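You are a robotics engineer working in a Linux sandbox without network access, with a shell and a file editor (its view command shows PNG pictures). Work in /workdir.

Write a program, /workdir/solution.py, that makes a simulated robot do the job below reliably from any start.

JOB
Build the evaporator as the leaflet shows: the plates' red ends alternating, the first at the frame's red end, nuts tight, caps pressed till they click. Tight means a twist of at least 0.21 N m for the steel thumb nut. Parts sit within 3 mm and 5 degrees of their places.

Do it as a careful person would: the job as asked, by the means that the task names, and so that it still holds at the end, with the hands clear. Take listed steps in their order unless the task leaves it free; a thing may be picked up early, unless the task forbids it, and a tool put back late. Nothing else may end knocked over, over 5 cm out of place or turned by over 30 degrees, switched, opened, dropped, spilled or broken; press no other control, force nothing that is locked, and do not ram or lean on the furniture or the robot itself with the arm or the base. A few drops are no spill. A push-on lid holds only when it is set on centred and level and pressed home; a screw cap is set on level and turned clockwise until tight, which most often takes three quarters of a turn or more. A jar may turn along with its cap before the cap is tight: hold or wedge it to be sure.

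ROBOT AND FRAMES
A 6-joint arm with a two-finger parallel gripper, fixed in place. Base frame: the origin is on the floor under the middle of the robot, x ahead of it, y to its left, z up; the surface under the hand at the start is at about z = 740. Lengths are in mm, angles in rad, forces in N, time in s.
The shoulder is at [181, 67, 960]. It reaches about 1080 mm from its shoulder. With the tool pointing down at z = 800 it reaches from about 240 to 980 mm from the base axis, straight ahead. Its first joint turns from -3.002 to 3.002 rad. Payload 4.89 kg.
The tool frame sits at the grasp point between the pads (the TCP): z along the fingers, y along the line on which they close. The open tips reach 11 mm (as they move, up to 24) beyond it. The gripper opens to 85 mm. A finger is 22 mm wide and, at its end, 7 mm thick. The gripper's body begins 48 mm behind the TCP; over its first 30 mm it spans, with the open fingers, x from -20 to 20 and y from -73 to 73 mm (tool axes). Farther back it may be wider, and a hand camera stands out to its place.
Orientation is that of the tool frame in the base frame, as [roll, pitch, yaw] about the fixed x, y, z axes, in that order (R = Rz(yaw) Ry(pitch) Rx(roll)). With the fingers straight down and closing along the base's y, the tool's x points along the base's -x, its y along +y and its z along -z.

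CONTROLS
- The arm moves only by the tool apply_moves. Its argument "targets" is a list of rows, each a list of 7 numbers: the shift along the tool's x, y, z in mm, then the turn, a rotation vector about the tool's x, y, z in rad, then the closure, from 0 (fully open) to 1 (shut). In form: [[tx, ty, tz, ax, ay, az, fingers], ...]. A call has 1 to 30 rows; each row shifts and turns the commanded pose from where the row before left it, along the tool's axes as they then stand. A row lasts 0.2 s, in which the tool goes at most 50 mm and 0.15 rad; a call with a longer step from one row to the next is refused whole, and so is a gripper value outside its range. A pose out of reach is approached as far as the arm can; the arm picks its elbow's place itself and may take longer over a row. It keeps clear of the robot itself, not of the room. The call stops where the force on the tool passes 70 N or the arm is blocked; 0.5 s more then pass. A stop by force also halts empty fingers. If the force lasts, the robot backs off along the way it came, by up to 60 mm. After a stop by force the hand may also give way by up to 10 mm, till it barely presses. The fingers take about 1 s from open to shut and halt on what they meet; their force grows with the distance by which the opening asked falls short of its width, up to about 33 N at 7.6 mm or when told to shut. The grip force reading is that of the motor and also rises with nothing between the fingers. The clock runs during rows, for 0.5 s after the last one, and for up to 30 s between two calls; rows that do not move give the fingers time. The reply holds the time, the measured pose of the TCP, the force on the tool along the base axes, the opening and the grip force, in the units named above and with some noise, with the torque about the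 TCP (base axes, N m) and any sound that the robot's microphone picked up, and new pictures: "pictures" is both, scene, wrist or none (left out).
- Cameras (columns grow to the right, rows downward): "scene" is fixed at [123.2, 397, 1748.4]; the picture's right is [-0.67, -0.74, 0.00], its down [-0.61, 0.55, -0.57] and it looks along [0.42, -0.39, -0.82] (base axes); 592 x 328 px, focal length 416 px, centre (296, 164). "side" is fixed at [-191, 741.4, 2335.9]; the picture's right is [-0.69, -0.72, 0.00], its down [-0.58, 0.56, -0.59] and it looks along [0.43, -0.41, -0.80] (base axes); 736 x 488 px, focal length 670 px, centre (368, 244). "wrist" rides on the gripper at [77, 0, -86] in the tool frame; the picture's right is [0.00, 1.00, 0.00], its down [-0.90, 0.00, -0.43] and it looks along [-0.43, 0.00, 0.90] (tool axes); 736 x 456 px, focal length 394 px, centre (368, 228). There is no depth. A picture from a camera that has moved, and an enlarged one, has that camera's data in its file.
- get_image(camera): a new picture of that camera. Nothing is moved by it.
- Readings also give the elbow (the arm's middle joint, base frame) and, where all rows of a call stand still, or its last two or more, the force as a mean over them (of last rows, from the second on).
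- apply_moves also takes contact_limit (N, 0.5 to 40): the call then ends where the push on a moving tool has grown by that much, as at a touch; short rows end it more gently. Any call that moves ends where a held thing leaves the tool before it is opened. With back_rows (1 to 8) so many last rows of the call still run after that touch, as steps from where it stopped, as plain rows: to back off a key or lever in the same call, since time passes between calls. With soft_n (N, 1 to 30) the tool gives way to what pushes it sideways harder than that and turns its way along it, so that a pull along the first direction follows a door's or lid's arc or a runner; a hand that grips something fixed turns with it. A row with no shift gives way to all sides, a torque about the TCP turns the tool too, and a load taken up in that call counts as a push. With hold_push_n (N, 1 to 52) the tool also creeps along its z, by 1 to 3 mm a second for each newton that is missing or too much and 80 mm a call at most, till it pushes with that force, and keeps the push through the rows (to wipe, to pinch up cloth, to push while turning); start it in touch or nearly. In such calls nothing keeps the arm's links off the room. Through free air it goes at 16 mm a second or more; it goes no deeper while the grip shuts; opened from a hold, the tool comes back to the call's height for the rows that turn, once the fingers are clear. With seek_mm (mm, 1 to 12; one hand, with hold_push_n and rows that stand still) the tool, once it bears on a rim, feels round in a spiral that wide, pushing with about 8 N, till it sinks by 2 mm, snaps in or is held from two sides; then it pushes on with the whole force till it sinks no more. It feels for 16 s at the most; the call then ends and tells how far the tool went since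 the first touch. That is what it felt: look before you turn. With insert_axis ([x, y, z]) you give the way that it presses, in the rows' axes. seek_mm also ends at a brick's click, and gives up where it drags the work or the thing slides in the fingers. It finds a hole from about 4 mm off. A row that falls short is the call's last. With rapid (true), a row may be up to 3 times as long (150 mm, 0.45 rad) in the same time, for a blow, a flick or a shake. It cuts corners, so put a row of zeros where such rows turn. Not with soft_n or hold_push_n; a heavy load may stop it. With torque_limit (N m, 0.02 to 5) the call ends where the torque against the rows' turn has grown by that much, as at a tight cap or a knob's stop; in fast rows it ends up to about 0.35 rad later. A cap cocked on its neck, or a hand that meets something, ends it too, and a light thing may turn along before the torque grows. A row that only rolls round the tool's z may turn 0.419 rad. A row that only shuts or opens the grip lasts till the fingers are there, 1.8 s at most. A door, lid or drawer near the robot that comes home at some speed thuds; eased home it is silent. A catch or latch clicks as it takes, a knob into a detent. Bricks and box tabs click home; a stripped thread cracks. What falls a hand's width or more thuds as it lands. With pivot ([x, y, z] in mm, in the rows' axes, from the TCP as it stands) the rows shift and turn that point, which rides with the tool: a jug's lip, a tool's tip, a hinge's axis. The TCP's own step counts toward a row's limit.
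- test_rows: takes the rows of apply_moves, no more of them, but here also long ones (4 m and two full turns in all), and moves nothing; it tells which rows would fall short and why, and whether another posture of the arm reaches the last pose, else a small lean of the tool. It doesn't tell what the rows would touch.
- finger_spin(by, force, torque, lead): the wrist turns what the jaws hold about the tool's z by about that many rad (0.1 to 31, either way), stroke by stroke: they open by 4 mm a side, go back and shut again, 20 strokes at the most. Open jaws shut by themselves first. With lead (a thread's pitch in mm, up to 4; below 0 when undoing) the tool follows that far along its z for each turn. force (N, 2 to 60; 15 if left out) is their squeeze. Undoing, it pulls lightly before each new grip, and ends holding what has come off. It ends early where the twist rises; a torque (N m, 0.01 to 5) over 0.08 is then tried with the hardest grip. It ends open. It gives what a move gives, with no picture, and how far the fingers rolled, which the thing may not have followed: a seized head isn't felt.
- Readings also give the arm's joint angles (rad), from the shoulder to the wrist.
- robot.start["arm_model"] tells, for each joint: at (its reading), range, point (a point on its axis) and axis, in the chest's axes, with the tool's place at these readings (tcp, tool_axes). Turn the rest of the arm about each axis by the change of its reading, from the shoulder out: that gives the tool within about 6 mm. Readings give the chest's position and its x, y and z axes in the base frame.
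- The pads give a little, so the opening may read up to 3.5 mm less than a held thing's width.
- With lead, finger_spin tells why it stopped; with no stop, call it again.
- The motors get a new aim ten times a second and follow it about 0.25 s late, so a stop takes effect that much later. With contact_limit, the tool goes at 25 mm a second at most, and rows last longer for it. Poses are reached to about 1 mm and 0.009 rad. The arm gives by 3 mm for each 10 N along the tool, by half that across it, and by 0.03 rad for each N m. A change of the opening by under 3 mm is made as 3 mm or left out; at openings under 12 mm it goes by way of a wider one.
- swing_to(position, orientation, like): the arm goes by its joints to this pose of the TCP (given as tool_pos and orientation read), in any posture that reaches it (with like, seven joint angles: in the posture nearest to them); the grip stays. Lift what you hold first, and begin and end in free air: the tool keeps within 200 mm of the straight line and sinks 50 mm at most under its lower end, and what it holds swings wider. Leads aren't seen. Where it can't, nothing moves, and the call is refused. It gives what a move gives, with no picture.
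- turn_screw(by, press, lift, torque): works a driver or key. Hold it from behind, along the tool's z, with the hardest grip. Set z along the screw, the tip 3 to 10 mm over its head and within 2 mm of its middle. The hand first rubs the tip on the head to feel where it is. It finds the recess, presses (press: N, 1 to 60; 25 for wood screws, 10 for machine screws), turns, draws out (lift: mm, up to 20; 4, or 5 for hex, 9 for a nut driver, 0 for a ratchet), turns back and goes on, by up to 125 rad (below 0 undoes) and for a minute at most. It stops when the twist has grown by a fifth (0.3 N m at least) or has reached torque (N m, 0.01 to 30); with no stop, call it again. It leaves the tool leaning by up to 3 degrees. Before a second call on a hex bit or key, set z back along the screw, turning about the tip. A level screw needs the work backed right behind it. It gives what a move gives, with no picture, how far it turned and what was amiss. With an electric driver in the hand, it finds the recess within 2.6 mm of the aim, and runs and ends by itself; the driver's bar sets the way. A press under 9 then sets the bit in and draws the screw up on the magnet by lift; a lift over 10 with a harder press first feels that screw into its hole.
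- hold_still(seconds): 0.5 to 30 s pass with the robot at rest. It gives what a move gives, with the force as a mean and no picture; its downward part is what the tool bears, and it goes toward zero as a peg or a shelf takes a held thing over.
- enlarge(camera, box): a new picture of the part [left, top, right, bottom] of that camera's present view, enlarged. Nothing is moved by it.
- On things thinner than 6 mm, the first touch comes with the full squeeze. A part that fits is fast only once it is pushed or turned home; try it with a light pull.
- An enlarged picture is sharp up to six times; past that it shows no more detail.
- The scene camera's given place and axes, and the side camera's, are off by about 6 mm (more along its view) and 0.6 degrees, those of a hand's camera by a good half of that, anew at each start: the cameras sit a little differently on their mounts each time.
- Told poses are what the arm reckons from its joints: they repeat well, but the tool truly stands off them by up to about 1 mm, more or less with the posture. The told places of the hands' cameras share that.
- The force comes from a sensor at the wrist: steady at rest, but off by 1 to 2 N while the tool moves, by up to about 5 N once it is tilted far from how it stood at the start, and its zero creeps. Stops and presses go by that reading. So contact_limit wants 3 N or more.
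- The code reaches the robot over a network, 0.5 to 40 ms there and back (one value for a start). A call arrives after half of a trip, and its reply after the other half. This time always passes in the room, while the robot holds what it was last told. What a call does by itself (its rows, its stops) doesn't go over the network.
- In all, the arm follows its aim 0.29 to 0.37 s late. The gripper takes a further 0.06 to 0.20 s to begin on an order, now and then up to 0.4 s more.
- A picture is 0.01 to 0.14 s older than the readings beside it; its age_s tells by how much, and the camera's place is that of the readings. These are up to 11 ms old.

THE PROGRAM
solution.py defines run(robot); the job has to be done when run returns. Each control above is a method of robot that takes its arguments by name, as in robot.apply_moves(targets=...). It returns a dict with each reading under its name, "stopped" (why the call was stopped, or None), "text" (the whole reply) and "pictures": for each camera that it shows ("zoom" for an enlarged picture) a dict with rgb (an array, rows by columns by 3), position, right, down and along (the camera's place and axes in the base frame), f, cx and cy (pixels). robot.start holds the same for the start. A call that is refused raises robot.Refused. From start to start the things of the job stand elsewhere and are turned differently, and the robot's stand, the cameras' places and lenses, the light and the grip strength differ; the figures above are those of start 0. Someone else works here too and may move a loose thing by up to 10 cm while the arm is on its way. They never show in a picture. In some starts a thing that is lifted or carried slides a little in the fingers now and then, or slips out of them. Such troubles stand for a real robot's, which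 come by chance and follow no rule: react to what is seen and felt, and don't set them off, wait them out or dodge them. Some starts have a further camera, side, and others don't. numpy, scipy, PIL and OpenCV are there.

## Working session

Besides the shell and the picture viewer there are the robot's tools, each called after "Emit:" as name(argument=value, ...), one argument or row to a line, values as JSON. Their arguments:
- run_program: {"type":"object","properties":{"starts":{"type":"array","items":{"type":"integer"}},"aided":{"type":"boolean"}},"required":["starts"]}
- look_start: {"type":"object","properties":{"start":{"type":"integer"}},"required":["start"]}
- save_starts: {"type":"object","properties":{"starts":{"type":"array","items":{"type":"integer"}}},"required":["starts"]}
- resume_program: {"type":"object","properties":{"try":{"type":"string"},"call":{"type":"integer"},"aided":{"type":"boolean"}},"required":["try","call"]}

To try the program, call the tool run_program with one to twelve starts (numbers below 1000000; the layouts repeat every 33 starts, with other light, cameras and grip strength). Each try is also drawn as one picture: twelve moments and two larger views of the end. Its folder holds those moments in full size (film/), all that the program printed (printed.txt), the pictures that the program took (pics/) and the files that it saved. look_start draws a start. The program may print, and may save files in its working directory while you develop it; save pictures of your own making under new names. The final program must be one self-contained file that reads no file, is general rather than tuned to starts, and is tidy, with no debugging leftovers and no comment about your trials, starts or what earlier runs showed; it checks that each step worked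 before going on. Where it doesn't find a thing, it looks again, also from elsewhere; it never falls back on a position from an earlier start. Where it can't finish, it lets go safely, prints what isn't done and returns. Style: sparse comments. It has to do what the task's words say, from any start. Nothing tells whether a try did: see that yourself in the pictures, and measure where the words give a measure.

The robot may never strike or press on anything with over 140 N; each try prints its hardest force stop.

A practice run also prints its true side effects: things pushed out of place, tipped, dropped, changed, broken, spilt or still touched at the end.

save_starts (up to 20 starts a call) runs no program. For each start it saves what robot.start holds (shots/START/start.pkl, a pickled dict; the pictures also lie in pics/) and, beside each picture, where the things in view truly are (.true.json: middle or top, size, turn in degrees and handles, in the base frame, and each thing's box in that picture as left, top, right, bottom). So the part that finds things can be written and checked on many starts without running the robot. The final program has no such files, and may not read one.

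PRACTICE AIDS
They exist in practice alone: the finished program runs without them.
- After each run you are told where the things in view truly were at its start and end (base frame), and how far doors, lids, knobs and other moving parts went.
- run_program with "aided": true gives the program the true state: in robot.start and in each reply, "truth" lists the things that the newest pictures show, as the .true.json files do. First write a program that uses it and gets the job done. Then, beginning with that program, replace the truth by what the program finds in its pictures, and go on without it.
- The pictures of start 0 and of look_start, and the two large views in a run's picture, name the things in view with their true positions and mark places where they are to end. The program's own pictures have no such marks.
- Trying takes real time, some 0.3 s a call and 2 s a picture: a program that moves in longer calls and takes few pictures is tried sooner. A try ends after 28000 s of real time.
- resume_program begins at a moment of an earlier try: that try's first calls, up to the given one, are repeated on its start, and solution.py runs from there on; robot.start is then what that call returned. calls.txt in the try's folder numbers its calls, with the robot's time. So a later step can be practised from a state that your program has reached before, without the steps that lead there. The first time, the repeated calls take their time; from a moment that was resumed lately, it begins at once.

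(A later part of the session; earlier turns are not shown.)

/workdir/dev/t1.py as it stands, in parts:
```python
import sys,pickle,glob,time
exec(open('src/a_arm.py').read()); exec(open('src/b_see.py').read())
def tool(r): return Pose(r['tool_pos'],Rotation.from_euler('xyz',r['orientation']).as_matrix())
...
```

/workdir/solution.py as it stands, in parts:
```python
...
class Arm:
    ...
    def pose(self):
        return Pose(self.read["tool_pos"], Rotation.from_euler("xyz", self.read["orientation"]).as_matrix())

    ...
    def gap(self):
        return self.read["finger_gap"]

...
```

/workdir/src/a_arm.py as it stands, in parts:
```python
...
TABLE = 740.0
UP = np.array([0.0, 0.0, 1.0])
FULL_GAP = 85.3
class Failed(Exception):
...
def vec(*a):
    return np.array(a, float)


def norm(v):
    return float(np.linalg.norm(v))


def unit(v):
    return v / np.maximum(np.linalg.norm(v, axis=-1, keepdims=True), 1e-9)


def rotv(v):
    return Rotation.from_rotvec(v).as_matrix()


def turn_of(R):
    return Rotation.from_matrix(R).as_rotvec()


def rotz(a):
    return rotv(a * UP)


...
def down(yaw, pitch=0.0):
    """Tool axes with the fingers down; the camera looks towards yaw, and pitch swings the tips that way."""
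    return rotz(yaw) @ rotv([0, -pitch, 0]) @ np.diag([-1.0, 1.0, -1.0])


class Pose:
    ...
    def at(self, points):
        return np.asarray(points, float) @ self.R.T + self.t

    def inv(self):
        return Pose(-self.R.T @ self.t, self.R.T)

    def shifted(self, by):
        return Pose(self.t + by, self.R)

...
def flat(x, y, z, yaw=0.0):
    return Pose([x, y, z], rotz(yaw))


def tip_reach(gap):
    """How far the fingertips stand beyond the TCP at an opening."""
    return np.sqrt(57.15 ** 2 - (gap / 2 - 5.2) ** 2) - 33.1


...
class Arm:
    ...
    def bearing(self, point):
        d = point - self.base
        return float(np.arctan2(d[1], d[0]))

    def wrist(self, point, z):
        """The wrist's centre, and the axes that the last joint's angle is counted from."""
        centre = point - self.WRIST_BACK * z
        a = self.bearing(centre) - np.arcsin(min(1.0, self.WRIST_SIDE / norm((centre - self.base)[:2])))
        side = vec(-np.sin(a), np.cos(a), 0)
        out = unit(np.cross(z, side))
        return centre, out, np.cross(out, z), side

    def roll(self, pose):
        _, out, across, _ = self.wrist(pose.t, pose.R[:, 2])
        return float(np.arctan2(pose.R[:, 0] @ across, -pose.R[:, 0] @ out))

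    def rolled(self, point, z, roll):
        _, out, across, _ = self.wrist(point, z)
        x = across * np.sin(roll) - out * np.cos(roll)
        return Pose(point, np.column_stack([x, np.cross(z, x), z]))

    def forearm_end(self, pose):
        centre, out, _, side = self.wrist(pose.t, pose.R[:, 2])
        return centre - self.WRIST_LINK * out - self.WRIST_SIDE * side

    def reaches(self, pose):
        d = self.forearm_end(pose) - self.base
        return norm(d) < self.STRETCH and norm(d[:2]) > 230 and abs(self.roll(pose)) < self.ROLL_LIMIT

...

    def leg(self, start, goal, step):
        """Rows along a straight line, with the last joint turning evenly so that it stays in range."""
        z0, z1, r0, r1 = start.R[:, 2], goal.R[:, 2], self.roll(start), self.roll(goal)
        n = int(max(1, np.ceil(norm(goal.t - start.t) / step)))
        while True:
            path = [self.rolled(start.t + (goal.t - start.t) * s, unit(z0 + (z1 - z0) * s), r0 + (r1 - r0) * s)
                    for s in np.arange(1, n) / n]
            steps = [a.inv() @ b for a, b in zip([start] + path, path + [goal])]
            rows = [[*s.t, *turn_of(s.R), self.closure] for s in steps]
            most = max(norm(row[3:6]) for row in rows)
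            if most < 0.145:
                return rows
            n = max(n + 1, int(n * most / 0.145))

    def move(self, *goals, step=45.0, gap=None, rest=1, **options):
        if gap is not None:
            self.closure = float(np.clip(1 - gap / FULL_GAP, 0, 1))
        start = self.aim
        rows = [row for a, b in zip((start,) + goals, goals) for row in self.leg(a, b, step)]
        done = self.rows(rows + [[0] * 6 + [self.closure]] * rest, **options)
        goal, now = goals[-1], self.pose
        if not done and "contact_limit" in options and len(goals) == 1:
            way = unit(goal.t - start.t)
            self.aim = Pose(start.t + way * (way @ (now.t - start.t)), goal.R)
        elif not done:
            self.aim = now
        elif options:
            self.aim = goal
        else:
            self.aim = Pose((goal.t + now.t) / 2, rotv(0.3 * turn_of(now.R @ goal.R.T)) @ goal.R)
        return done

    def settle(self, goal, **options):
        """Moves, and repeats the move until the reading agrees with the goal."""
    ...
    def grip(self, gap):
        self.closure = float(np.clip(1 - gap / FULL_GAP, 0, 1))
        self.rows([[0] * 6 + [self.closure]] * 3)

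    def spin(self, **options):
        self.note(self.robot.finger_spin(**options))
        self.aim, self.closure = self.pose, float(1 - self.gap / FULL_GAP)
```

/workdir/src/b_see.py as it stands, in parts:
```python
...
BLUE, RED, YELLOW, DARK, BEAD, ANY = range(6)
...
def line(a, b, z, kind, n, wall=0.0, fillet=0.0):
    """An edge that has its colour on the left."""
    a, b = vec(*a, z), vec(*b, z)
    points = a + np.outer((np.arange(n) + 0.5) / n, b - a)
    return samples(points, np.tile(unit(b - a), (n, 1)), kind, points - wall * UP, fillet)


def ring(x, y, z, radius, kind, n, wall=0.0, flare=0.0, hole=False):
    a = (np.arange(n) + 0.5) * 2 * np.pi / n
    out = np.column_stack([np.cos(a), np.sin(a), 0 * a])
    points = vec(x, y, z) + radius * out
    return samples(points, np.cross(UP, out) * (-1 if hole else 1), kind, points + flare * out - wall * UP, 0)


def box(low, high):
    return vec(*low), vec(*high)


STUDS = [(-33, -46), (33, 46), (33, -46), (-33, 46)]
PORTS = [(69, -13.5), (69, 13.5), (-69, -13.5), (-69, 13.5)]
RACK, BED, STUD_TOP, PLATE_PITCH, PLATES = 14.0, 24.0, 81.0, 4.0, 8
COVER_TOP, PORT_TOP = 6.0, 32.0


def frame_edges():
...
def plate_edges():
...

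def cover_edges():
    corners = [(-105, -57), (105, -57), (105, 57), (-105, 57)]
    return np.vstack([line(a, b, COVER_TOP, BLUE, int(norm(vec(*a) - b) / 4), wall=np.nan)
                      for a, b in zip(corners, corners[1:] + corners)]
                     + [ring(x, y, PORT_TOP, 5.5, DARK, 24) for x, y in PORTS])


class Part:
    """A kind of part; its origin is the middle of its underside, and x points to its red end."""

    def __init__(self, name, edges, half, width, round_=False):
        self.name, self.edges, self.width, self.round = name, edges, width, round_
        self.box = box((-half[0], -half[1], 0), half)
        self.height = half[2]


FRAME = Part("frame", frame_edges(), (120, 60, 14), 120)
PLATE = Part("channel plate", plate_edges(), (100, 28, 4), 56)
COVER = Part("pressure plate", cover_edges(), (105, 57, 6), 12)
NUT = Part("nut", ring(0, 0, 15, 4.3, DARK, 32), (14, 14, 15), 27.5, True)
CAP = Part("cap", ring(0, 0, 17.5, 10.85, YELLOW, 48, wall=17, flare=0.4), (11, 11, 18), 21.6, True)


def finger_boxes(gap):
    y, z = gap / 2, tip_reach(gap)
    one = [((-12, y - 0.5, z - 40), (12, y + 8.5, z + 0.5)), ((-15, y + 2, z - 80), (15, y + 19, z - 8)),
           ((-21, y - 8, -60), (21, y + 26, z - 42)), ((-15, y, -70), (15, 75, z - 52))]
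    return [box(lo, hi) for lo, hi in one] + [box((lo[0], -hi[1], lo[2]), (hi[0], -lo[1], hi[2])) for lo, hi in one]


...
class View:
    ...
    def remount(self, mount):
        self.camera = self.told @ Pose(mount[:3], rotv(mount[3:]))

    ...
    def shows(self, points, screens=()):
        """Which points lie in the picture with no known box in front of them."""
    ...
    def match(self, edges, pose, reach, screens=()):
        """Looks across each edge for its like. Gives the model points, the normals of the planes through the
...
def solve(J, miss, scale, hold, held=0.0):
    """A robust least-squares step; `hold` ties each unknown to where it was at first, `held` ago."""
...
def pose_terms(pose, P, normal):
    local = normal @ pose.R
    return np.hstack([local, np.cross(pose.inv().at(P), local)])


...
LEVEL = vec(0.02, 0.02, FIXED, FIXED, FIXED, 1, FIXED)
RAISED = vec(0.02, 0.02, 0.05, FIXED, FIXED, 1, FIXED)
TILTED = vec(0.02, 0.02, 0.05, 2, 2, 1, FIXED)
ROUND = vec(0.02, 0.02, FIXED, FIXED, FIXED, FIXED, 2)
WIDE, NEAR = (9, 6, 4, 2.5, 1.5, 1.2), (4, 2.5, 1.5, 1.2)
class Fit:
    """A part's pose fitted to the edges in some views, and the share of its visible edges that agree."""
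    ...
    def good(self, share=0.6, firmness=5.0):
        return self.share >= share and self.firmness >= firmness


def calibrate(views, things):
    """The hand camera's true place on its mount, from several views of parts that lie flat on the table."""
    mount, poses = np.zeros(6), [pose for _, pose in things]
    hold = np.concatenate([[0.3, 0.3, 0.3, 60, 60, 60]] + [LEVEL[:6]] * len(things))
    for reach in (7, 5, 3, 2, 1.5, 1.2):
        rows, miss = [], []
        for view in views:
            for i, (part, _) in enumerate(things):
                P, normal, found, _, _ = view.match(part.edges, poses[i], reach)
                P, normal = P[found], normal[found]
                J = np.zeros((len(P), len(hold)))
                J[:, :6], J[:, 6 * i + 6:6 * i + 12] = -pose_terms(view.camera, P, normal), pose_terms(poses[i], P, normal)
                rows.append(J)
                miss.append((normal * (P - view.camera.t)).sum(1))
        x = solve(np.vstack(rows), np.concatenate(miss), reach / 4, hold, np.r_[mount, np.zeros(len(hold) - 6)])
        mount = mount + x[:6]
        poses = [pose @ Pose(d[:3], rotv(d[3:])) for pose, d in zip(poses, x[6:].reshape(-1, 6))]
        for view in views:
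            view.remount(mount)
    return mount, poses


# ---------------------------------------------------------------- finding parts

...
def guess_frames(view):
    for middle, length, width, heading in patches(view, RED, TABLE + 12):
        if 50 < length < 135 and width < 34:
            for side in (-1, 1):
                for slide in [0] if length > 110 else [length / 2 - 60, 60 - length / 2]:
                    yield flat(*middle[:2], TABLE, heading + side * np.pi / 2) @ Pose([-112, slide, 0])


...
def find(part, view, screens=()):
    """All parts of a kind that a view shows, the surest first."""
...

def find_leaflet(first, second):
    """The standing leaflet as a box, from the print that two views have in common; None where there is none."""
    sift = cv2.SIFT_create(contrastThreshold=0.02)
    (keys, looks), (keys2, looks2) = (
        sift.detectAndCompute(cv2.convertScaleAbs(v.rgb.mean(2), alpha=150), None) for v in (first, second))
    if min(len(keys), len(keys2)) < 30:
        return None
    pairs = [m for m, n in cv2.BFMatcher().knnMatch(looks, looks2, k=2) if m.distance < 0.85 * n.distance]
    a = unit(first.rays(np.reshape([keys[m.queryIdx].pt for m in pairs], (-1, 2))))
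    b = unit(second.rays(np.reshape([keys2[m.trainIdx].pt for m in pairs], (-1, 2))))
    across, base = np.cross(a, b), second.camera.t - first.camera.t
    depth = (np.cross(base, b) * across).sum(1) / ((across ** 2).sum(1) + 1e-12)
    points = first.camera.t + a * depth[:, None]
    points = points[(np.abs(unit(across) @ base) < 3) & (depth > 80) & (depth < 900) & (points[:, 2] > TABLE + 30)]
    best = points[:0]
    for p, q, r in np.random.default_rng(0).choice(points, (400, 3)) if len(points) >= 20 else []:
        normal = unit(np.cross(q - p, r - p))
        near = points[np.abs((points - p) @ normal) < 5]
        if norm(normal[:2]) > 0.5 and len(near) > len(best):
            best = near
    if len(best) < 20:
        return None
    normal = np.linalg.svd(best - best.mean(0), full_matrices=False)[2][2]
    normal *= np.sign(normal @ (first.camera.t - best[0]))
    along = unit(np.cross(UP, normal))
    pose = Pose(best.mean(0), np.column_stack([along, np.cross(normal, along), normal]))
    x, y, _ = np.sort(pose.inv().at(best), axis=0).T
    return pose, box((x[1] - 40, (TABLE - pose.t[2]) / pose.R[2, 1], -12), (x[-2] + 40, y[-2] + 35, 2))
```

View /workdir/m1.png

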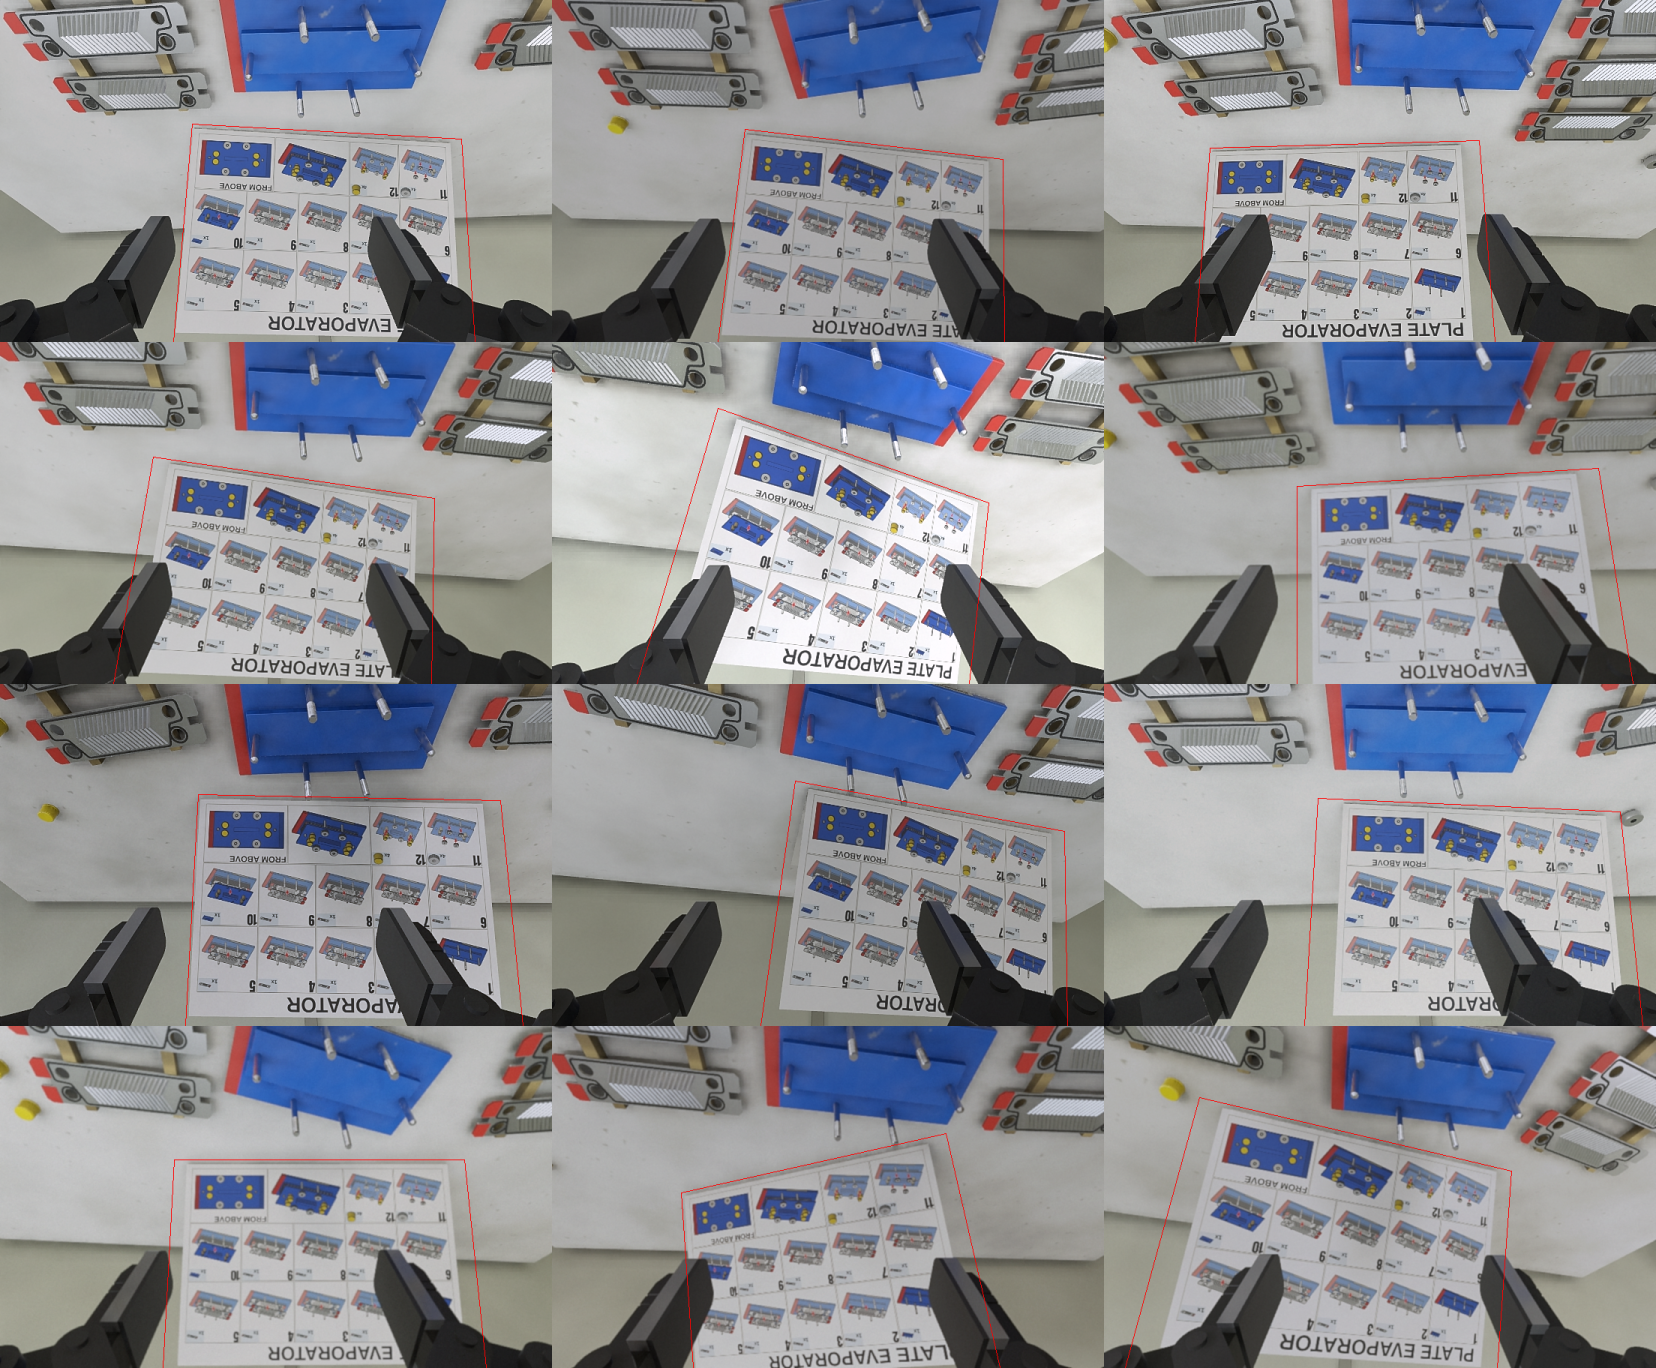

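```bash
cd /workdir && python - <<'E'
s=open('src/b_see.py').read()
s=s.replace("(TABLE - pose.t[2]) / pose.R[2, 1], -12), (x[-2] + 40, y[-2] + 35, 2))","(TABLE - pose.t[2]) / pose.R[2, 1], -120), (x[-2] + 40, y[-2] + 25, 2))")
old=s[s.index("class Part:"):s.index("def finger_boxes")]
new='''class Part:
    """A kind of part; its origin is the middle of its underside, and x points to its red end."""

    def __init__(self, name, edges, size, width=0.0, opening=0.0, tips=0.0, waist=0.0):
        self.name, self.edges, self.height = name, edges, size[2]
        self.box = box((-size[0] / 2, -size[1] / 2, 0), (size[0] / 2, size[1] / 2, size[2]))
        self.round = size[0] == size[1]
        # Its width between the pads, their opening on the way in, the heights of their tips and of the hold.
        self.width, self.opening, self.tips, self.waist = width, opening, tips, waist


FRAME = Part("frame", frame_edges(), (240, 120, 14))
PLATE = Part("channel plate", plate_edges(), (200, 56, 4), width=56, opening=70, tips=-2.5, waist=1.5)
COVER = Part("pressure plate", cover_edges(), (210, 114, 6), width=12, opening=34, tips=8.5, waist=15)
NUT = Part("nut", ring(0, 0, 15, 4.3, DARK, 32), (28, 28, 15), width=27.5, opening=46, tips=2.5, waist=10)
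CAP = Part("cap", ring(0, 0, 17.5, 10.85, YELLOW, 48, wall=17, flare=0.4), (22, 22, 18),
           width=21.6, opening=40, tips=9, waist=14)


'''
s=s.replace(old,new)
open('src/b_see.py','w').write(s)
s=open('src/a_arm.py').read()
old=s[s.index("    def leg(self"):s.index("    def move(self")]
new='''    def pulled_in(self, pose):
        """The pose, brought towards the robot as far as it takes to reach it."""
        inward = unit((self.base - pose.t) * [1, 1, 0])
        return next((p for p in (pose.shifted(d * inward) for d in range(0, 250, 8)) if self.reaches(p)), pose)

    def path(self, start, goal, n):
        """Poses along a straight line, with the last joint turning evenly so that it stays in range."""
        z0, z1, r0, r1 = start.R[:, 2], goal.R[:, 2], self.roll(start), self.roll(goal)
        return [self.rolled(start.t + (goal.t - start.t) * s, unit(z0 + (z1 - z0) * s), r0 + (r1 - r0) * s)
                for s in np.arange(1, n) / n] + [goal]

    def leg(self, start, goal, step):
        n = int(max(1, np.ceil(norm(goal.t - start.t) / step)))
        while True:
            path = self.path(start, goal, n)
            steps = [a.inv() @ b for a, b in zip([start] + path, path)]
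            rows = [[*s.t, *turn_of(s.R), self.closure] for s in steps]
            most = max(norm(row[3:6]) for row in rows)
            if most < 0.145:
                return rows
            n = max(n + 1, int(n * most / 0.145))

'''
s=s.replace(old,new)
old=s[s.index("    def spin(self"):]
new='''    def twist(self, angle, **options):
        """Rolls the tool round its own z."""
        n = int(np.ceil(abs(angle) / 0.4))
        done = self.rows([[0, 0, 0, 0, 0, angle / n, self.closure]] * n, **options)
        self.aim = self.aim @ Pose([0, 0, 0], rotz(angle)) if done else self.pose
        return done
'''
s=s.replace(old,new)
s=s.replace("        self.rows([[0] * 6 + [self.closure]] * 3)\n","        self.rows([[0] * 6 + [self.closure]] * 2)\n")
open('src/a_arm.py','w').write(s)
E
cat > src/c_job.py <<'E'


# ---------------------------------------------------------------- room for the hand

HIGH = TABLE + 320.0
CARRY = TABLE + 110.0
STACK_TOP = BED + PLATES * PLATE_PITCH
THREAD_START, CAP_SEAT = STACK_TOP + 12.0, STACK_TOP + 14.5
TIGHT = 0.34


def hand_balls(gap):
    """Balls that cover the hand and its camera, in the tool's axes: x, y, z, radius."""
    y, z = gap / 2, tip_reach(gap)
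    finger = [(x, y + 4, z - up, 4.5) for x in (-7, 0, 7) for up in (4, 12)]
    finger += [(0, y + 8, z - 26, 12), (0, y + 12, z - 50, 18), (0, 46, -65, 26)]
    body = [(0, 0, -85, 44), (0, 0, -130, 48), (0, 0, -185, 48), (0, 0, -242, 60), (77, 0, -86, 25), (48, 0, -100, 24)]
    return np.array(finger + [(x, -y, z, r) for x, y, z, r in finger] + body)


def clearance(centres, radii, boxes):
    least = 1e3
    for pose, (low, high) in boxes:
        p = pose.inv().at(centres)
        outside = np.maximum(low - p, p - high)
        least = min(least, (np.linalg.norm(outside.clip(0), axis=1) + outside.max(1).clip(None, 0) - radii).min())
    return least


def grip_on(part, turn, pitch, lean=0.0):
    """The tool's pose in the part's axes; a pitched pad keeps its lowest corner at the part's tip height."""
    R = rotv([lean, 0, 0]) @ down(turn, pitch)
    aside = 0.0 if not part.round else 8 * abs(np.sin(pitch))
    beyond = (part.waist - part.tips - (11 - aside) * abs(np.sin(pitch))) / np.cos(pitch)
    tips = part.waist * UP + R[:, 2] * beyond - R[:, 0] * aside * np.sign(pitch)
    return Pose(tips - R[:, 2] * tip_reach(part.width), R)


def apart(a, b):
    return norm((a.t - b.t)[:2])


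class Slipped(Exception):
    pass


# ---------------------------------------------------------------- the job

class Job:
    def __init__(self, robot):
        self.robot, self.arm = robot, Arm(robot)
        self.mount, self.frame, self.leaflet, self.racks = np.zeros(6), None, [], []
        self.loose = {part: [] for part in (PLATE, COVER, NUT, CAP)}
        self.built, self.surveys = [], 0
        self.held, self.in_hand, self.taken_at = None, None, None

    # ---- getting about

    def room(self, tool, gap, boxes):
        """The least distance of the hand, the wrist and the forearm from some boxes."""
        arm, balls = self.arm, hand_balls(gap)
        centre, out, _, _ = arm.wrist(tool.t, tool.R[:, 2])
        end = arm.forearm_end(tool)
        links = [centre - arm.WRIST_LINK * out] + [end + (arm.base - end) * s for s in (0, 0.08, 0.16, 0.24, 0.32)]
        return clearance(np.vstack([tool.at(balls[:, :3]), links]), np.r_[balls[:, 3], [55] * len(links)], boxes)

    def go(self, goal, gap=None):
        """Travels through free air, round the front of the leaflet where that is in the way."""
        arm, routes = self.arm, []

        def room(pose):
            if not arm.reaches(pose):
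                return -100
            load = (pose @ self.in_hand).at(self.held.edges[::8, :3]) if self.held else [pose.t]
            return min(self.room(pose, arm.gap, self.leaflet), clearance(load, 10, self.leaflet))

        front = unit(self.leaflet[0][0].R[:, 2] * [1, 1, 0]) if self.leaflet else np.zeros(3)
        enough = min(20, room(arm.aim), room(goal)) - 3
        for a, b in [(0, 0), (0, 70), (70, 0), (70, 70), (140, 0), (0, 140), (140, 140), (250, 70), (70, 250), (250, 250)]:
            route = [pose.shifted(d * front) for pose, d in ((arm.aim, a), (goal, b)) if d] + [goal]
            legs = zip([arm.aim] + route, route)
            routes.append((min(room(pose) for leg in legs for pose in arm.path(*leg, 12)), route))
            if routes[-1][0] >= enough:
                break
        done = arm.move(*max(routes, key=lambda r: r[0])[1], gap=gap)
        self.check_grip()
        if not done and norm(arm.pose.t - goal.t) > 25:
            raise Failed("the arm did not get through: %s" % arm.read["stopped"])

    def raised(self, tool):
        """The tool's pose lifted until the fingertips and what they hold are over the studs."""
        lowest = tool.at([0, 0, tip_reach(self.held.width if self.held else 0)])[2]
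        if self.held:
            lowest = min(lowest, (tool @ self.in_hand).at([self.held.box[0], -self.held.box[0]])[:, 2].min())
        return self.arm.pulled_in(tool.shifted(max(0.0, CARRY - lowest) * UP))

    def rise(self):
        start = self.arm.aim
        top = self.raised(start)
        straight = start.shifted((top.t[2] - start.t[2]) * UP)
        self.arm.move(straight if self.arm.reaches(straight) else start.shifted(30 * UP), top, step=25)
        self.check_grip()

    def check_grip(self):
        if self.held and not -4.5 < self.arm.gap - self.held.width < 2.5:
            raise Slipped

    # ---- looking

    def look(self):
        picture = self.robot.get_image(camera="wrist")["pictures"]["wrist"]
        return View(picture, self.mount, [(self.arm.pose, b) for b in finger_boxes(self.arm.gap)] + self.leaflet)

    def look_from(self, radius, bearing, z=HIGH, turn=0.0, pitch=0.0):
        spot = self.arm.base + radius * vec(np.cos(bearing), np.sin(bearing), 0)
        self.go(self.arm.pulled_in(Pose([*spot[:2], z], down(bearing + turn, pitch))))
        return self.look()

    def survey(self, middle):
        """Views of the table on both sides of a bearing; each survey looks from other places."""
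        spots = [[(460, -0.6), (460, 0), (460, 0.6), (700, 0.6), (700, 0.2), (700, -0.2), (700, -0.6)],
                 [(540, -0.3), (400, 0), (540, 0.3), (540, 0.9), (800, 0.75), (800, 0.4), (620, 0), (800, -0.4),
                  (800, -0.75), (540, -0.9)],
                 [(620, a) for a in np.arange(-1.4, 1.5, 0.4)] + [(380, a) for a in (1.1, 0.4, -0.4, -1.1)]]
        self.surveys += 1
        self.go(self.arm.pulled_in(Pose([*self.arm.aim.t[:2], HIGH], down(self.arm.bearing(self.arm.aim.t)))), FULL_GAP)
        return [self.look_from(radius, middle + turn) for radius, turn in spots[(self.surveys - 1) % len(spots)]]

    def begin(self):
        """Finds the frame and the leaflet, calibrates the hand camera on the frame, and lists the loose parts."""
        arm, scene = self.arm, self.robot.start["pictures"]["scene"]
        eye, along = vec(*scene["position"]), vec(*scene["along"])
        middle = arm.bearing(eye + along * (TABLE - eye[2]) / along[2])
        for _ in range(4):
            views = self.survey(middle)
            frames = [fit for view in views for fit in find(FRAME, view)]
            if not frames:
                continue
            seen = max(frames, key=lambda fit: fit.count).pose
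            self.frame = flat(*seen.t[:2], TABLE, seen.yaw)
            radius, middle = norm((seen.t - arm.base)[:2]), arm.bearing(seen.t)
            pair = [self.look_from(radius - 60, middle + a, HIGH - 20, -2 * a, 0.45) for a in (-0.11, 0.11)]
            self.leaflet = find_leaflet(*pair)
            close = [self.look_from(radius - back, middle, TABLE + z, turn) for back, z, turn in
                     [(110, 220, 0), (40, 190, 1.57), (0, 120, 1.57), (0, 120, 0), (0, 120, -1.57), (40, 190, -1.57)]]
            frames = [fit.pose for fit in find(FRAME, close[0])] + [self.frame]
            mount, frame = calibrate(close, FRAME, flat(*frames[0].t[:2], TABLE, frames[0].yaw))
            if all(Fit(FRAME, frame, [view], LEVEL, NEAR).good(0.5) for view in close):
                break
        else:
            raise Failed("the frame was not found")
        self.mount, self.frame = mount, frame
        for view in views + pair:
            view.remount(mount)
        self.leaflet = find_leaflet(*pair)
        for view in views:
            view.screens += self.leaflet
        for part in self.loose:
            for view in views + close[:1]:
                self.notice(part, view)
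        self.racks = [(flat(*pose.t[:2], TABLE, pose.yaw), box((-65, -46, 0), (65, 46, RACK))) for pose in self.loose[PLATE]]

    def notice(self, part, view):
        """Brings the list of loose parts of a kind up to date; gives those that the view shows."""
        screens = [(self.frame, box((-122, -62, 0), (122, 62, STUD_TOP + 10)))] if part.round else []
        if part is NUT:
            screens += [(pose, box(p.box[0] - [3, 3, RACK], p.box[1] + [3, 3, 28 if p is COVER else 3]))
                        for p in (PLATE, COVER) for pose in self.loose[p]]
        seen = [fit.pose for fit in find(part, view, screens) if apart(fit.pose, self.frame) > 15]
        self.loose[part] = [old for old in self.loose[part] if all(apart(old, new) > 20 for new in seen)] + seen
        return seen

    def bulk(self):
        """Boxes round what has been built so far."""
        def post(x, y, half, top):
            return self.frame, box((x - half, y - half, 0), (x + half, y + half, top))

        parts = [part for part, _ in self.built]
        boxes = [(self.frame, box((-100, -28, 0), (100, 28, BED + PLATE_PITCH * parts.count(PLATE))))]
        if COVER in parts:
            boxes += [(self.frame, box((-105, -57, STACK_TOP), (105, 57, STACK_TOP + COVER_TOP))),
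                      (self.frame, box((-40, -6, 0), (40, 6, STACK_TOP + 23)))]
            boxes += [post(x, y, 8, STACK_TOP + PORT_TOP - 1) for x, y in PORTS]
        return boxes + [post(*seat.t[:2], part.width / 2, seat.t[2] + part.height) for part, seat in self.built if part.round]

    def see_frame(self, view):
        """Fits the frame, and the pressure plate once that is on; tells whether they are about where they were."""
        load = [(self.arm.pose @ self.in_hand, self.held.box)] if self.held else []
        covered = any(part is COVER for part, _ in self.built)
        fit = Fit(CLOSED if covered else FRAME, self.frame, [view], RAISED, WIDE[1:], self.bulk() + load)
        if fit.good(0.55) and fit.count >= 50:
            self.frame = flat(*fit.pose.t[:2], TABLE, fit.pose.yaw)
            return True
        return False

    def find_frame(self):
        """Looks for the frame from higher up, all round where it last stood."""
        radius, middle = norm((self.frame.t - self.arm.base)[:2]), self.arm.bearing(self.frame.t)
        self.rise()
        for back, turn in [(150, 0), (150, 0.25), (150, -0.25), (30, 0.3), (30, -0.3), (280, 0)]:
            view = self.look_from(radius - back, middle + turn, TABLE + 260)
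            last = self.frame
            for self.frame in [last, *guess_frames(view)]:
                if self.see_frame(view):
                    return
            self.frame = last
        raise Failed("the frame is no longer to be seen")

    def see_held(self, view):
        """Fits the part between the fingers."""
        part, tool = self.held, self.arm.pose
        fit = Fit(part, tool @ self.in_hand, [view], ROUND if part.round else TILTED, NEAR)
        if not fit.good():
            fit = Fit(part, tool @ self.in_hand, [view], ROUND if part.round else TILTED, (14,) + WIDE)
        if fit.good():
            self.in_hand = tool.inv() @ fit.pose
        return fit.good()

    # ---- picking up

    def choose_grip(self, part, pose):
        """The most upright grip that the arm reaches with room for the fingers, or None."""
        others = [(p, kind.box) for kind, poses in self.loose.items() for p in poses if 8 < apart(p, pose) < 250]
        boxes = self.leaflet + others + self.bulk() + [(self.frame, FRAME.box)]
        if part.round:
            boxes += [rack for rack in self.racks if apart(rack[0], pose) < 250]
            levels = [[grip_on(part, turn, pitch) for turn in np.arange(0, 6.28, 0.131)]
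                      for pitch in (0, 0.1, -0.1, 0.2, -0.2, -0.3, -0.4, -0.5, -0.6, -0.7, -0.8, -0.9)]
        else:
            levels = [[grip_on(part, turn, 0, s * lean) for turn in (0, np.pi) for s in (-1, 1)]
                      for lean in (0, 0.03, 0.06, 0.1, 0.14)]
        best = (-12.0, None)
        for grips in levels:
            for grip in grips:
                tool = pose @ grip
                if self.arm.reaches(tool) and self.arm.reaches(tool.shifted(32 * UP)):
                    room = min(self.room(tool.shifted(up * UP), part.opening, boxes) for up in (0, 40))
                    best = max(best, (min(room, 7) - 0.3 * abs(self.arm.roll(tool)), grip), key=lambda b: b[0])
            if best[0] > 2:
                break
        return best[1]

    def forget(self, part, pose):
        self.loose[part] = [other for other in self.loose[part] if apart(other, pose) > 20]

    def fetch(self, part):
        searches = 0
        for _ in range(16):
            if not self.loose[part]:
                searches += 1
                if searches > 3:
                    break
                for view in self.survey(self.arm.bearing(self.frame.t)):
                    self.notice(part, view)
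            elif self.take(part, min(self.loose[part], key=lambda pose: norm(pose.t - self.arm.base))):
                return
        raise Failed("no %s could be found and picked up" % part.name)

    def take(self, part, pose):
        """One try at picking up the part that was seen at a pose."""
        arm, hold = self.arm, ROUND if part.round else TILTED
        grip = self.choose_grip(part, pose)
        self.forget(part, pose)
        if not grip:
            return False
        self.go(self.raised(pose @ grip), part.opening)
        view = self.look()
        seen = {kind: self.notice(kind, view) for kind in self.loose}[part]
        fits = [Fit(part, p, [view], hold, NEAR) for p in seen + [pose] if apart(p, pose) < 12]
        fits = [fit for fit in fits if fit.good(0.75)]
        self.forget(part, pose)
        grip = fits and self.choose_grip(part, fits[0].pose)
        if not grip:
            return False
        pose = fits[0].pose
        self.go(self.raised(pose @ grip))
        for up, options in ((32, {}), (0, dict(step=4, contact_limit=6))):
            arrived = arm.settle((pose @ grip).shifted(up * UP), **options)
            fit = Fit(part, pose, [self.look()], hold, NEAR)
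            if not arrived or not fit.good() or apart(fit.pose, pose) > (6 if up else 2.5):
                self.rise()
                self.notice(part, self.look())
                return False
            pose = fit.pose
        arm.grip(0)
        self.held, self.in_hand, self.taken_at = part, arm.pose.inv() @ pose, arm.aim
        self.check_grip()
        self.see_held(self.look())
        self.rise()
        return True

    def let_go(self):
        opening = self.held.width + 12
        self.held = None
        self.arm.grip(opening)
        self.rise()

    # ---- putting in place

    def choose_turn(self, seat):
        """The seat, turned as far as the held part allows to where the hand has most room."""
        part = self.held
        turns = np.arange(0, 6.28, np.pi / 18) if part.round else [0, np.pi] if part is COVER else [0]
        studs = [(self.frame, box((x - 4, y - 4, 0), (x + 4, y + 4, STUD_TOP))) for x, y in STUDS]
        boxes = self.leaflet + [(pose, (low, high)) for pose, (low, high) in self.bulk() + studs
                                if norm((low + high)[:2] / 2 - seat.t[:2]) > 5 or high[0] - low[0] > 40]

        def worth(turned):
            tool = self.frame @ turned @ self.in_hand.inv()
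            room = self.room(tool, part.width + 12, boxes) if self.arm.reaches(tool.shifted(60 * UP)) else -100
            return min(room, 8) - 0.5 * abs(self.arm.roll(tool))

        return max((seat @ flat(0, 0, 0, turn) for turn in turns), key=worth)

    def place(self, seat, entry, slack):
        """Lowers the held part from the height `entry` until it is within `slack` of its seat in the frame."""
        arm, part = self.arm, self.held
        for attempt in range(6):
            turned = self.choose_turn(seat)
            tool = self.raised(self.frame @ turned @ self.in_hand.inv())
            if part.round:
                tool = tool.shifted(-50 * unit(tool.R[:, 0] * [1, 1, 0]))
            elif part is COVER:
                tool = tool.shifted(135 * self.frame.R[:, 1] * np.sign(self.frame.R[:, 1] @ (arm.base - tool.t)))
            self.go(arm.pulled_in(tool))
            view = self.look()
            self.see_held(view)
            if not self.see_frame(view):
                self.find_frame()
                continue
            target = self.frame @ turned
            tool = target @ self.in_hand.inv()
            self.go(self.raised(tool))
            arm.settle(tool.shifted((entry + 5 - seat.t[2]) * UP), step=10)
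            self.check_grip()
            arm.move(tool.shifted(-2 * UP), step=4, contact_limit=5)
            self.check_grip()
            if arm.pose.t[2] - tool.t[2] > slack and part is not PLATE and attempt:
                arm.seek()
                self.check_grip()
            if arm.pose.t[2] - tool.t[2] <= slack:
                return tool
            self.rise()
        raise Failed("the %s does not go onto its place" % part.name)

    def is_seated(self, part, seat):
        view = self.look()
        if not self.see_frame(view):
            self.find_frame()
            view = self.look()
        fit = Fit(part, self.frame @ seat, [view], ROUND if part.round else TILTED, NEAR)
        off = (self.frame @ seat).inv() @ fit.pose
        return fit.good() and norm(off.t[:2]) < 2.5 and abs(off.t[2]) < 3 and norm(turn_of(off.R)) < 0.04

    def mount_part(self, part, seat, entry, slack):
        for _ in range(6):
            try:
                self.fetch(part)
                tool = self.place(seat, entry, slack)
                if part is CAP:
                    self.press(tool)
                self.let_go()
            except Slipped:
                self.held = None
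                self.arm.grip(part.opening)
                self.rise()
                self.notice(part, self.look())
                continue
            self.built.append((part, seat))
            if part is NUT or self.is_seated(part, seat):
                return
            raise Failed("the %s does not sit right" % part.name)
        raise Failed("the %s keeps slipping" % part.name)

    def press(self, tool):
        self.arm.sounds.clear()
        self.arm.move(tool.shifted(-9 * UP), step=1, contact_limit=17)

    # ---- the nuts

    def over_nut(self, stud):
        """Brings the open fingers down round a nut on its stud."""
        arm = self.arm
        self.go(arm.rolled(self.frame.at([*stud, 135]), -UP, -1.9), NUT.width + 11)
        if not self.see_frame(self.look()):
            self.find_frame()
            return self.over_nut(stud)
        low = arm.rolled(self.frame.at([*stud, STACK_TOP + COVER_TOP + 3.5 + tip_reach(NUT.width)]), -UP, -1.9)
        arm.move(low.shifted(24 * UP))
        if not arm.move(low, step=5, contact_limit=7):
            raise Failed("the fingers do not get round a nut")
        return low

    def stroke(self, low, feel):
        """Grips the nut, turns it and lets go; gives the turn made and the most twist that it stood."""
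        arm = self.arm
        arm.settle(low)
        arm.grip(0)
        if abs(arm.gap - NUT.width) > 4.5:
            raise Failed("there is no nut on the stud")
        first, zero, most = arm.roll(arm.pose), arm.read["wrist_torque"][2], 0.0
        if feel or not arm.twist(3.8, torque_limit=0.15):
            while most < TIGHT and arm.roll(arm.pose) < first + 3.8:
                arm.twist(0.16)
                most = max(most, arm.read["wrist_torque"][2] - zero)
        turned = arm.roll(arm.pose) - first
        arm.grip(NUT.width + 11)
        return turned, most

    def run_down(self, stud):
        low = self.over_nut(stud)
        for n in range(7):
            if n:
                self.arm.twist(-3.8)
            if self.stroke(low, False)[1] > 0:
                break
        self.rise()

    def tighten(self):
        """Goes round the nuts crosswise until none of them gives any more."""
        twists = dict.fromkeys(STUDS, 0.0)
        for _ in range(14):
            gave = False
            for stud in STUDS:
                turned, twists[stud] = self.stroke(self.over_nut(stud), twists[stud] > 0.15)
                gave |= turned > 0.7 or twists[stud] < TIGHT
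                self.rise()
            if not gave:
                return
        raise Failed("the nuts do not come tight")

    def build(self):
        self.begin()
        for k in range(PLATES):
            self.mount_part(PLATE, flat(0, 0, BED + k * PLATE_PITCH, k * np.pi), STUD_TOP, 6)
        self.mount_part(COVER, flat(0, 0, STACK_TOP), STUD_TOP, 4)
        for stud in STUDS:
            self.mount_part(NUT, flat(*stud, THREAD_START), STUD_TOP, 7)
            self.run_down(stud)
        self.tighten()
        for port in PORTS:
            self.mount_part(CAP, flat(*port, CAP_SEAT), STACK_TOP + PORT_TOP, 5)


def run(robot):
    job = Job(robot)
    try:
        job.build()
        print("The evaporator is built.")
    except Failed as reason:
        print("Not finished:", reason)
    job.rise()
E
python - <<'E'
s=open('/workdir/src/b_see.py').read()
old=s[s.index("def calibrate("):s.index("# ---------------------------------------------------------------- finding parts")]
new='''def calibrate(views, part, pose):
    """The hand camera's true place on its mount, from several views of a part that lies flat on the table."""
    mount, hold = np.zeros(6), np.r_[0.3, 0.3, 0.3, 60, 60, 60, LEVEL[:6]]
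    for reach in (9, 7, 5, 3, 2, 1.5, 1.2):
        J, miss = [], []
        for view in views:
            view.remount(mount)
            P, normal, found, _, _ = view.match(part.edges, pose, reach)
            J.append(np.hstack([-pose_terms(view.camera, P, normal), pose_terms(pose, P, normal)])[found])
            miss.append((normal * (P - view.camera.t)).sum(1)[found])
        x = solve(np.vstack(J), np.concatenate(miss), reach / 4, hold, np.r_[mount, np.zeros(6)])
        mount, pose = mount + x[:6], pose @ Pose(x[6:9], rotv(x[9:]))
    return mount, pose


'''
s=s.replace(old,new)
s=s.replace('''"""The standing leaflet as a box, from the print that two views have in common; None where there is none."""''','''"""The standing leaflet, as a list of one box or none, from the print that two views have in common."""''')
a=s.index("def find_leaflet")
s=s[:a]+s[a:].replace("return None","return []").replace("    return pose, box((x[1] - 40, (TABLE - pose.t[2]) / pose.R[2, 1], -120), (x[-2] + 40, y[-2] + 25, 2))","    return [(pose, box((x[1] - 40, (TABLE - pose.t[2]) / pose.R[2, 1], -120), (x[-2] + 40, y[-2] + 25, 2)))]")
s=s.replace('''def cover_edges():
    corners = [(-105, -57), (105, -57), (105, 57), (-105, 57)]
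    return np.vstack([line(a, b, COVER_TOP, BLUE, int(norm(vec(*a) - b) / 4), wall=np.nan)
                      for a, b in zip(corners, corners[1:] + corners)]
                     + [ring(x, y, PORT_TOP, 5.5, DARK, 24) for x, y in PORTS])
''','''def port_edges(z):
    return np.vstack([ring(x, y, z + PORT_TOP, 5.5, DARK, 24) for x, y in PORTS])


def cover_edges():
    corners = [(-105, -57), (105, -57), (105, 57), (-105, 57)]
    return np.vstack([line(a, b, COVER_TOP, BLUE, int(norm(vec(*a) - b) / 4), wall=np.nan)
                      for a, b in zip(corners, corners[1:] + corners)] + [port_edges(0)])
''')
s=s.replace("COVER_TOP, PORT_TOP = 6.0, 32.0\n","COVER_TOP, PORT_TOP = 6.0, 32.0\nSTACK_TOP = BED + PLATES * PLATE_PITCH\n")
s=s.replace('PLATE = Part("channel plate"','CLOSED = Part("frame", np.vstack([frame_edges(), port_edges(STACK_TOP - 0.5)]), (240, 120, 14))\nPLATE = Part("channel plate"')
open('/workdir/src/b_see.py','w').write(s)
s=open('/workdir/src/c_job.py').read()
s=s.replace("STACK_TOP = BED + PLATES * PLATE_PITCH\n","")
open('/workdir/src/c_job.py','w').write(s)
s=open('/workdir/src/a_arm.py').read()
s+='''
    def seek(self):
        """Feels round for a hole straight below, and pushes down into it."""
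        self.rows([[0] * 6 + [self.closure]] * 2, hold_push_n=8, seek_mm=4, insert_axis=(-self.pose.R[2]).tolist())
        self.aim = self.pose
'''
open('/workdir/src/a_arm.py','w').write(s)
E
ls runs/012_start0 runs/014_start1 runs/014_start1/pics | head -40; tail -5 runs/012_start0/calls.txt; grep -o "'[a-z_ ]*':" runs/013_start0/printed.txt | sort | uniq -c
```

```text
runs/012_start0:
calls.txt
cap-13.pkl
cap13.pkl
capafter-13.pkl
capafter13.pkl
film
film.png
pics
printed.txt
solution.py

runs/014_start1:
calls.txt
data.pkl
film
film.png
pics
printed.txt
solution.py

runs/014_start1/pics:
000_scene.json
000_scene.png
000_side.json
000_side.png
000_wrist.json
000_wrist.png
003_wrist.json
003_wrist.png
006_wrist.json
006_wrist.png
008_wrist.json
008_wrist.png
010_wrist.json
010_wrist.png
013_wrist.json
013_wrist.png
015_wrist.json
015_wrist.png
703 1332.0 s enlarge
704 1334.8 s apply_moves
705 1336.0 s apply_moves
706 1336.0 s get_image
707 1336.0 s enlarge
      1 'mean force':
```

```bash
cd /workdir && cat > dev/trace.py <<'E'


import pickle, base64, traceback
np.set_printoptions(precision=1, suppress=True, linewidth=220, legacy='1.25')
KINDS = [PLATE, COVER, NUT, CAP]
class Counted:
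    def __init__(s, robot): s.r, s.n, s.start, s.Refused, s.t = robot, FIRST_CALL, robot.start, robot.Refused, 0
    def __getattr__(s, k):
        f = getattr(s.r, k)
        def g(**kw):
            s.n += 1
            r = f(**kw); s.t = r.get('time_s', s.t)
            extra = {a: b for a, b in r.items() if a in ('heard',) or a.startswith('out of') or 'seek' in a}
            if r.get('stopped') or extra:
                log('   !', k, {a: b for a, b in kw.items() if a != 'targets'}, r.get('tool_pos'), 'F', r.get('force'), 'gap', r.get('finger_gap'), (r.get('stopped') or '')[:110], extra)
            return r
        return g
def log(*a): print('[%d %.0fs]' % (R.n, R.t), *a)
def ps(p): return '%s r%s' % (p.t, np.degrees(turn_of(p.R)))
def fl(p): return '%s y%.1f tilt%.1f' % (p.t, np.degrees(p.yaw), np.degrees(np.arccos(min(1, p.R[2, 2]))))
LAST = []
_fit = Fit.__init__
def fit(s, *a, **k):
    _fit(s, *a, **k); LAST[:] = [s]
Fit.__init__ = fit
def lf(): f = LAST[0]; return 'share %.2f n %d firm %.0f z %.1f' % (f.share, f.count, f.firmness, f.pose.t[2])
def hook(cls, name):
    def deco(f):
        if hasattr(cls, name):
            old = getattr(cls, name)
            setattr(cls, name, lambda s, *a, **k: f(s, lambda: old(s, *a, **k), *a, **k))
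    return deco
def pack(j):
    P = lambda p: (p.t, p.R)
    return dict(mount=j.mount, frame=P(j.frame), leaflet=[(P(p), b) for p, b in j.leaflet], racks=[(P(p), b) for p, b in j.racks],
                loose=[[P(p) for p in j.loose[k]] for k in KINDS], built=[(KINDS.index(k), P(p)) for k, p in j.built], tight=getattr(j, 'tight', False))
def unpack(j, d):
    P = lambda p: Pose(*p)
    j.mount, j.frame, j.leaflet, j.racks = d['mount'], P(d['frame']), [(P(p), b) for p, b in d['leaflet']], [(P(p), b) for p, b in d['racks']]
    j.loose = {k: [P(p) for p in L] for k, L in zip(KINDS, d['loose'])}; j.built = [(KINDS[k], P(p)) for k, p in d['built']]; j.tight = d['tight']
def save(j): pickle.dump(pack(j), open('state_%d.pkl' % R.n, 'wb'))
@hook(Job, 'begin')
def _(s, f):
    if STATE: return unpack(s, pickle.loads(base64.b64decode(STATE)))
    f(); log('BEGIN mount', s.mount[:3], np.degrees(s.mount[3:]).round(2).tolist(), 'frame', fl(s.frame), 'leaflet', len(s.leaflet), [len(s.loose[k]) for k in KINDS])
    for k in KINDS[2:]: log('  ', k.name, [(*p.t[:2].round().astype(int).tolist(), int(norm((p.t - s.arm.base)[:2]))) for p in s.loose[k]])
@hook(Job, 'survey')
def _(s, f, *a): log('SURVEY'); return f()
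@hook(Job, 'find_frame')
def _(s, f, *a): log('FIND FRAME'); return f()
@hook(Job, 'see_frame')
def _(s, f, *a):
    old = s.frame; r = f(); d = old.inv() @ s.frame
    log('   frame', r, lf(), 'moved', d.t[:2].round(2).tolist(), round(np.degrees(d.yaw), 2)); return r
@hook(Job, 'see_held')
def _(s, f, *a):
    old = s.in_hand; r = f(); d = old.inv() @ s.in_hand
    log('   held', r, lf(), 'moved', d.t.round(2).tolist(), np.degrees(turn_of(d.R)), 'gap', s.arm.gap); return r
@hook(Job, 'take')
def _(s, f, part, pose):
    log(' take', part.name, fl(pose)); r = f()
    log(' take ->', r, lf(), 'gap', s.arm.gap, 'lean %.2f roll %.2f' % (np.arccos(min(1, -s.arm.pose.R[2, 2])), s.arm.roll(s.arm.pose))); return r
@hook(Job, 'place')
def _(s, f, *a):
    r = f(); log(' placed: over by %.1f' % (s.arm.pose.t[2] - r.t[2]), 'F', s.arm.force); return r
@hook(Job, 'is_seated')
def _(s, f, part, seat):
    r = f(); log(' seated', r, lf(), ps((s.frame @ seat).inv() @ LAST[0].pose)); return r
@hook(Job, 'mount_part')
def _(s, f, part, seat, *a):
    if STATE and sum(1 for k, p in s.built if k is part and norm(p.t - seat.t) < 1): return
    save(s); log('MOUNT', part.name, seat.t); return f()
@hook(Job, 'tighten')
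def _(s, f):
    if getattr(s, 'tight', False): return
    save(s); log('TIGHTEN'); f(); s.tight = True
@hook(Job, 'run_down')
def _(s, f, stud):
    if STATE and R.n == FIRST_CALL: return
    return f()
@hook(Job, 'check_grip')
def _(s, f):
    try: f()
    except Slipped: log('SLIPPED', s.held.name, 'gap', s.arm.gap, s.arm.pose.t); raise
TW = []
@hook(Arm, 'twist')
def _(s, f, a, **k):
    r = f()
    if a > 0: TW.append(round(s.read['wrist_torque'][2], 2))
    return r
@hook(Job, 'stroke')
def _(s, f, *a):
    TW.clear(); r = f(); log('   stroke', np.round(r, 2).tolist(), TW, 'F', s.arm.force); return r
_run = run
def run(robot):
    global R
    R = Counted(robot)
    try: _run(R)
    except Exception: traceback.print_exc(); print(traceback.format_exc())
    log('END')
E
cat > mk.py <<'E'
import sys,glob,base64
src=''.join(open(f).read() for f in sorted(glob.glob('/workdir/src/*.py')))
a=sys.argv[1:]
extra=[x for x in a if x.endswith('.py')]; a=[x for x in a if not x.endswith('.py')]
if a!=['final']:
    st,n=(base64.b64encode(open(f'/workdir/{a[0]}/state_{a[1]}.pkl','rb').read()).decode(),int(a[1])) if a else ('',0)
    src+=f'\nSTATE={st!r}\nFIRST_CALL={n}\n'+open('/workdir/dev/trace.py').read()+''.join(open(x).read() for x in extra)
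open('/workdir/solution.py','w').write(src); compile(src,'s','exec'); print(len(src.splitlines()),'lines')
E
python mk.py
```

```text
1124 lines
```

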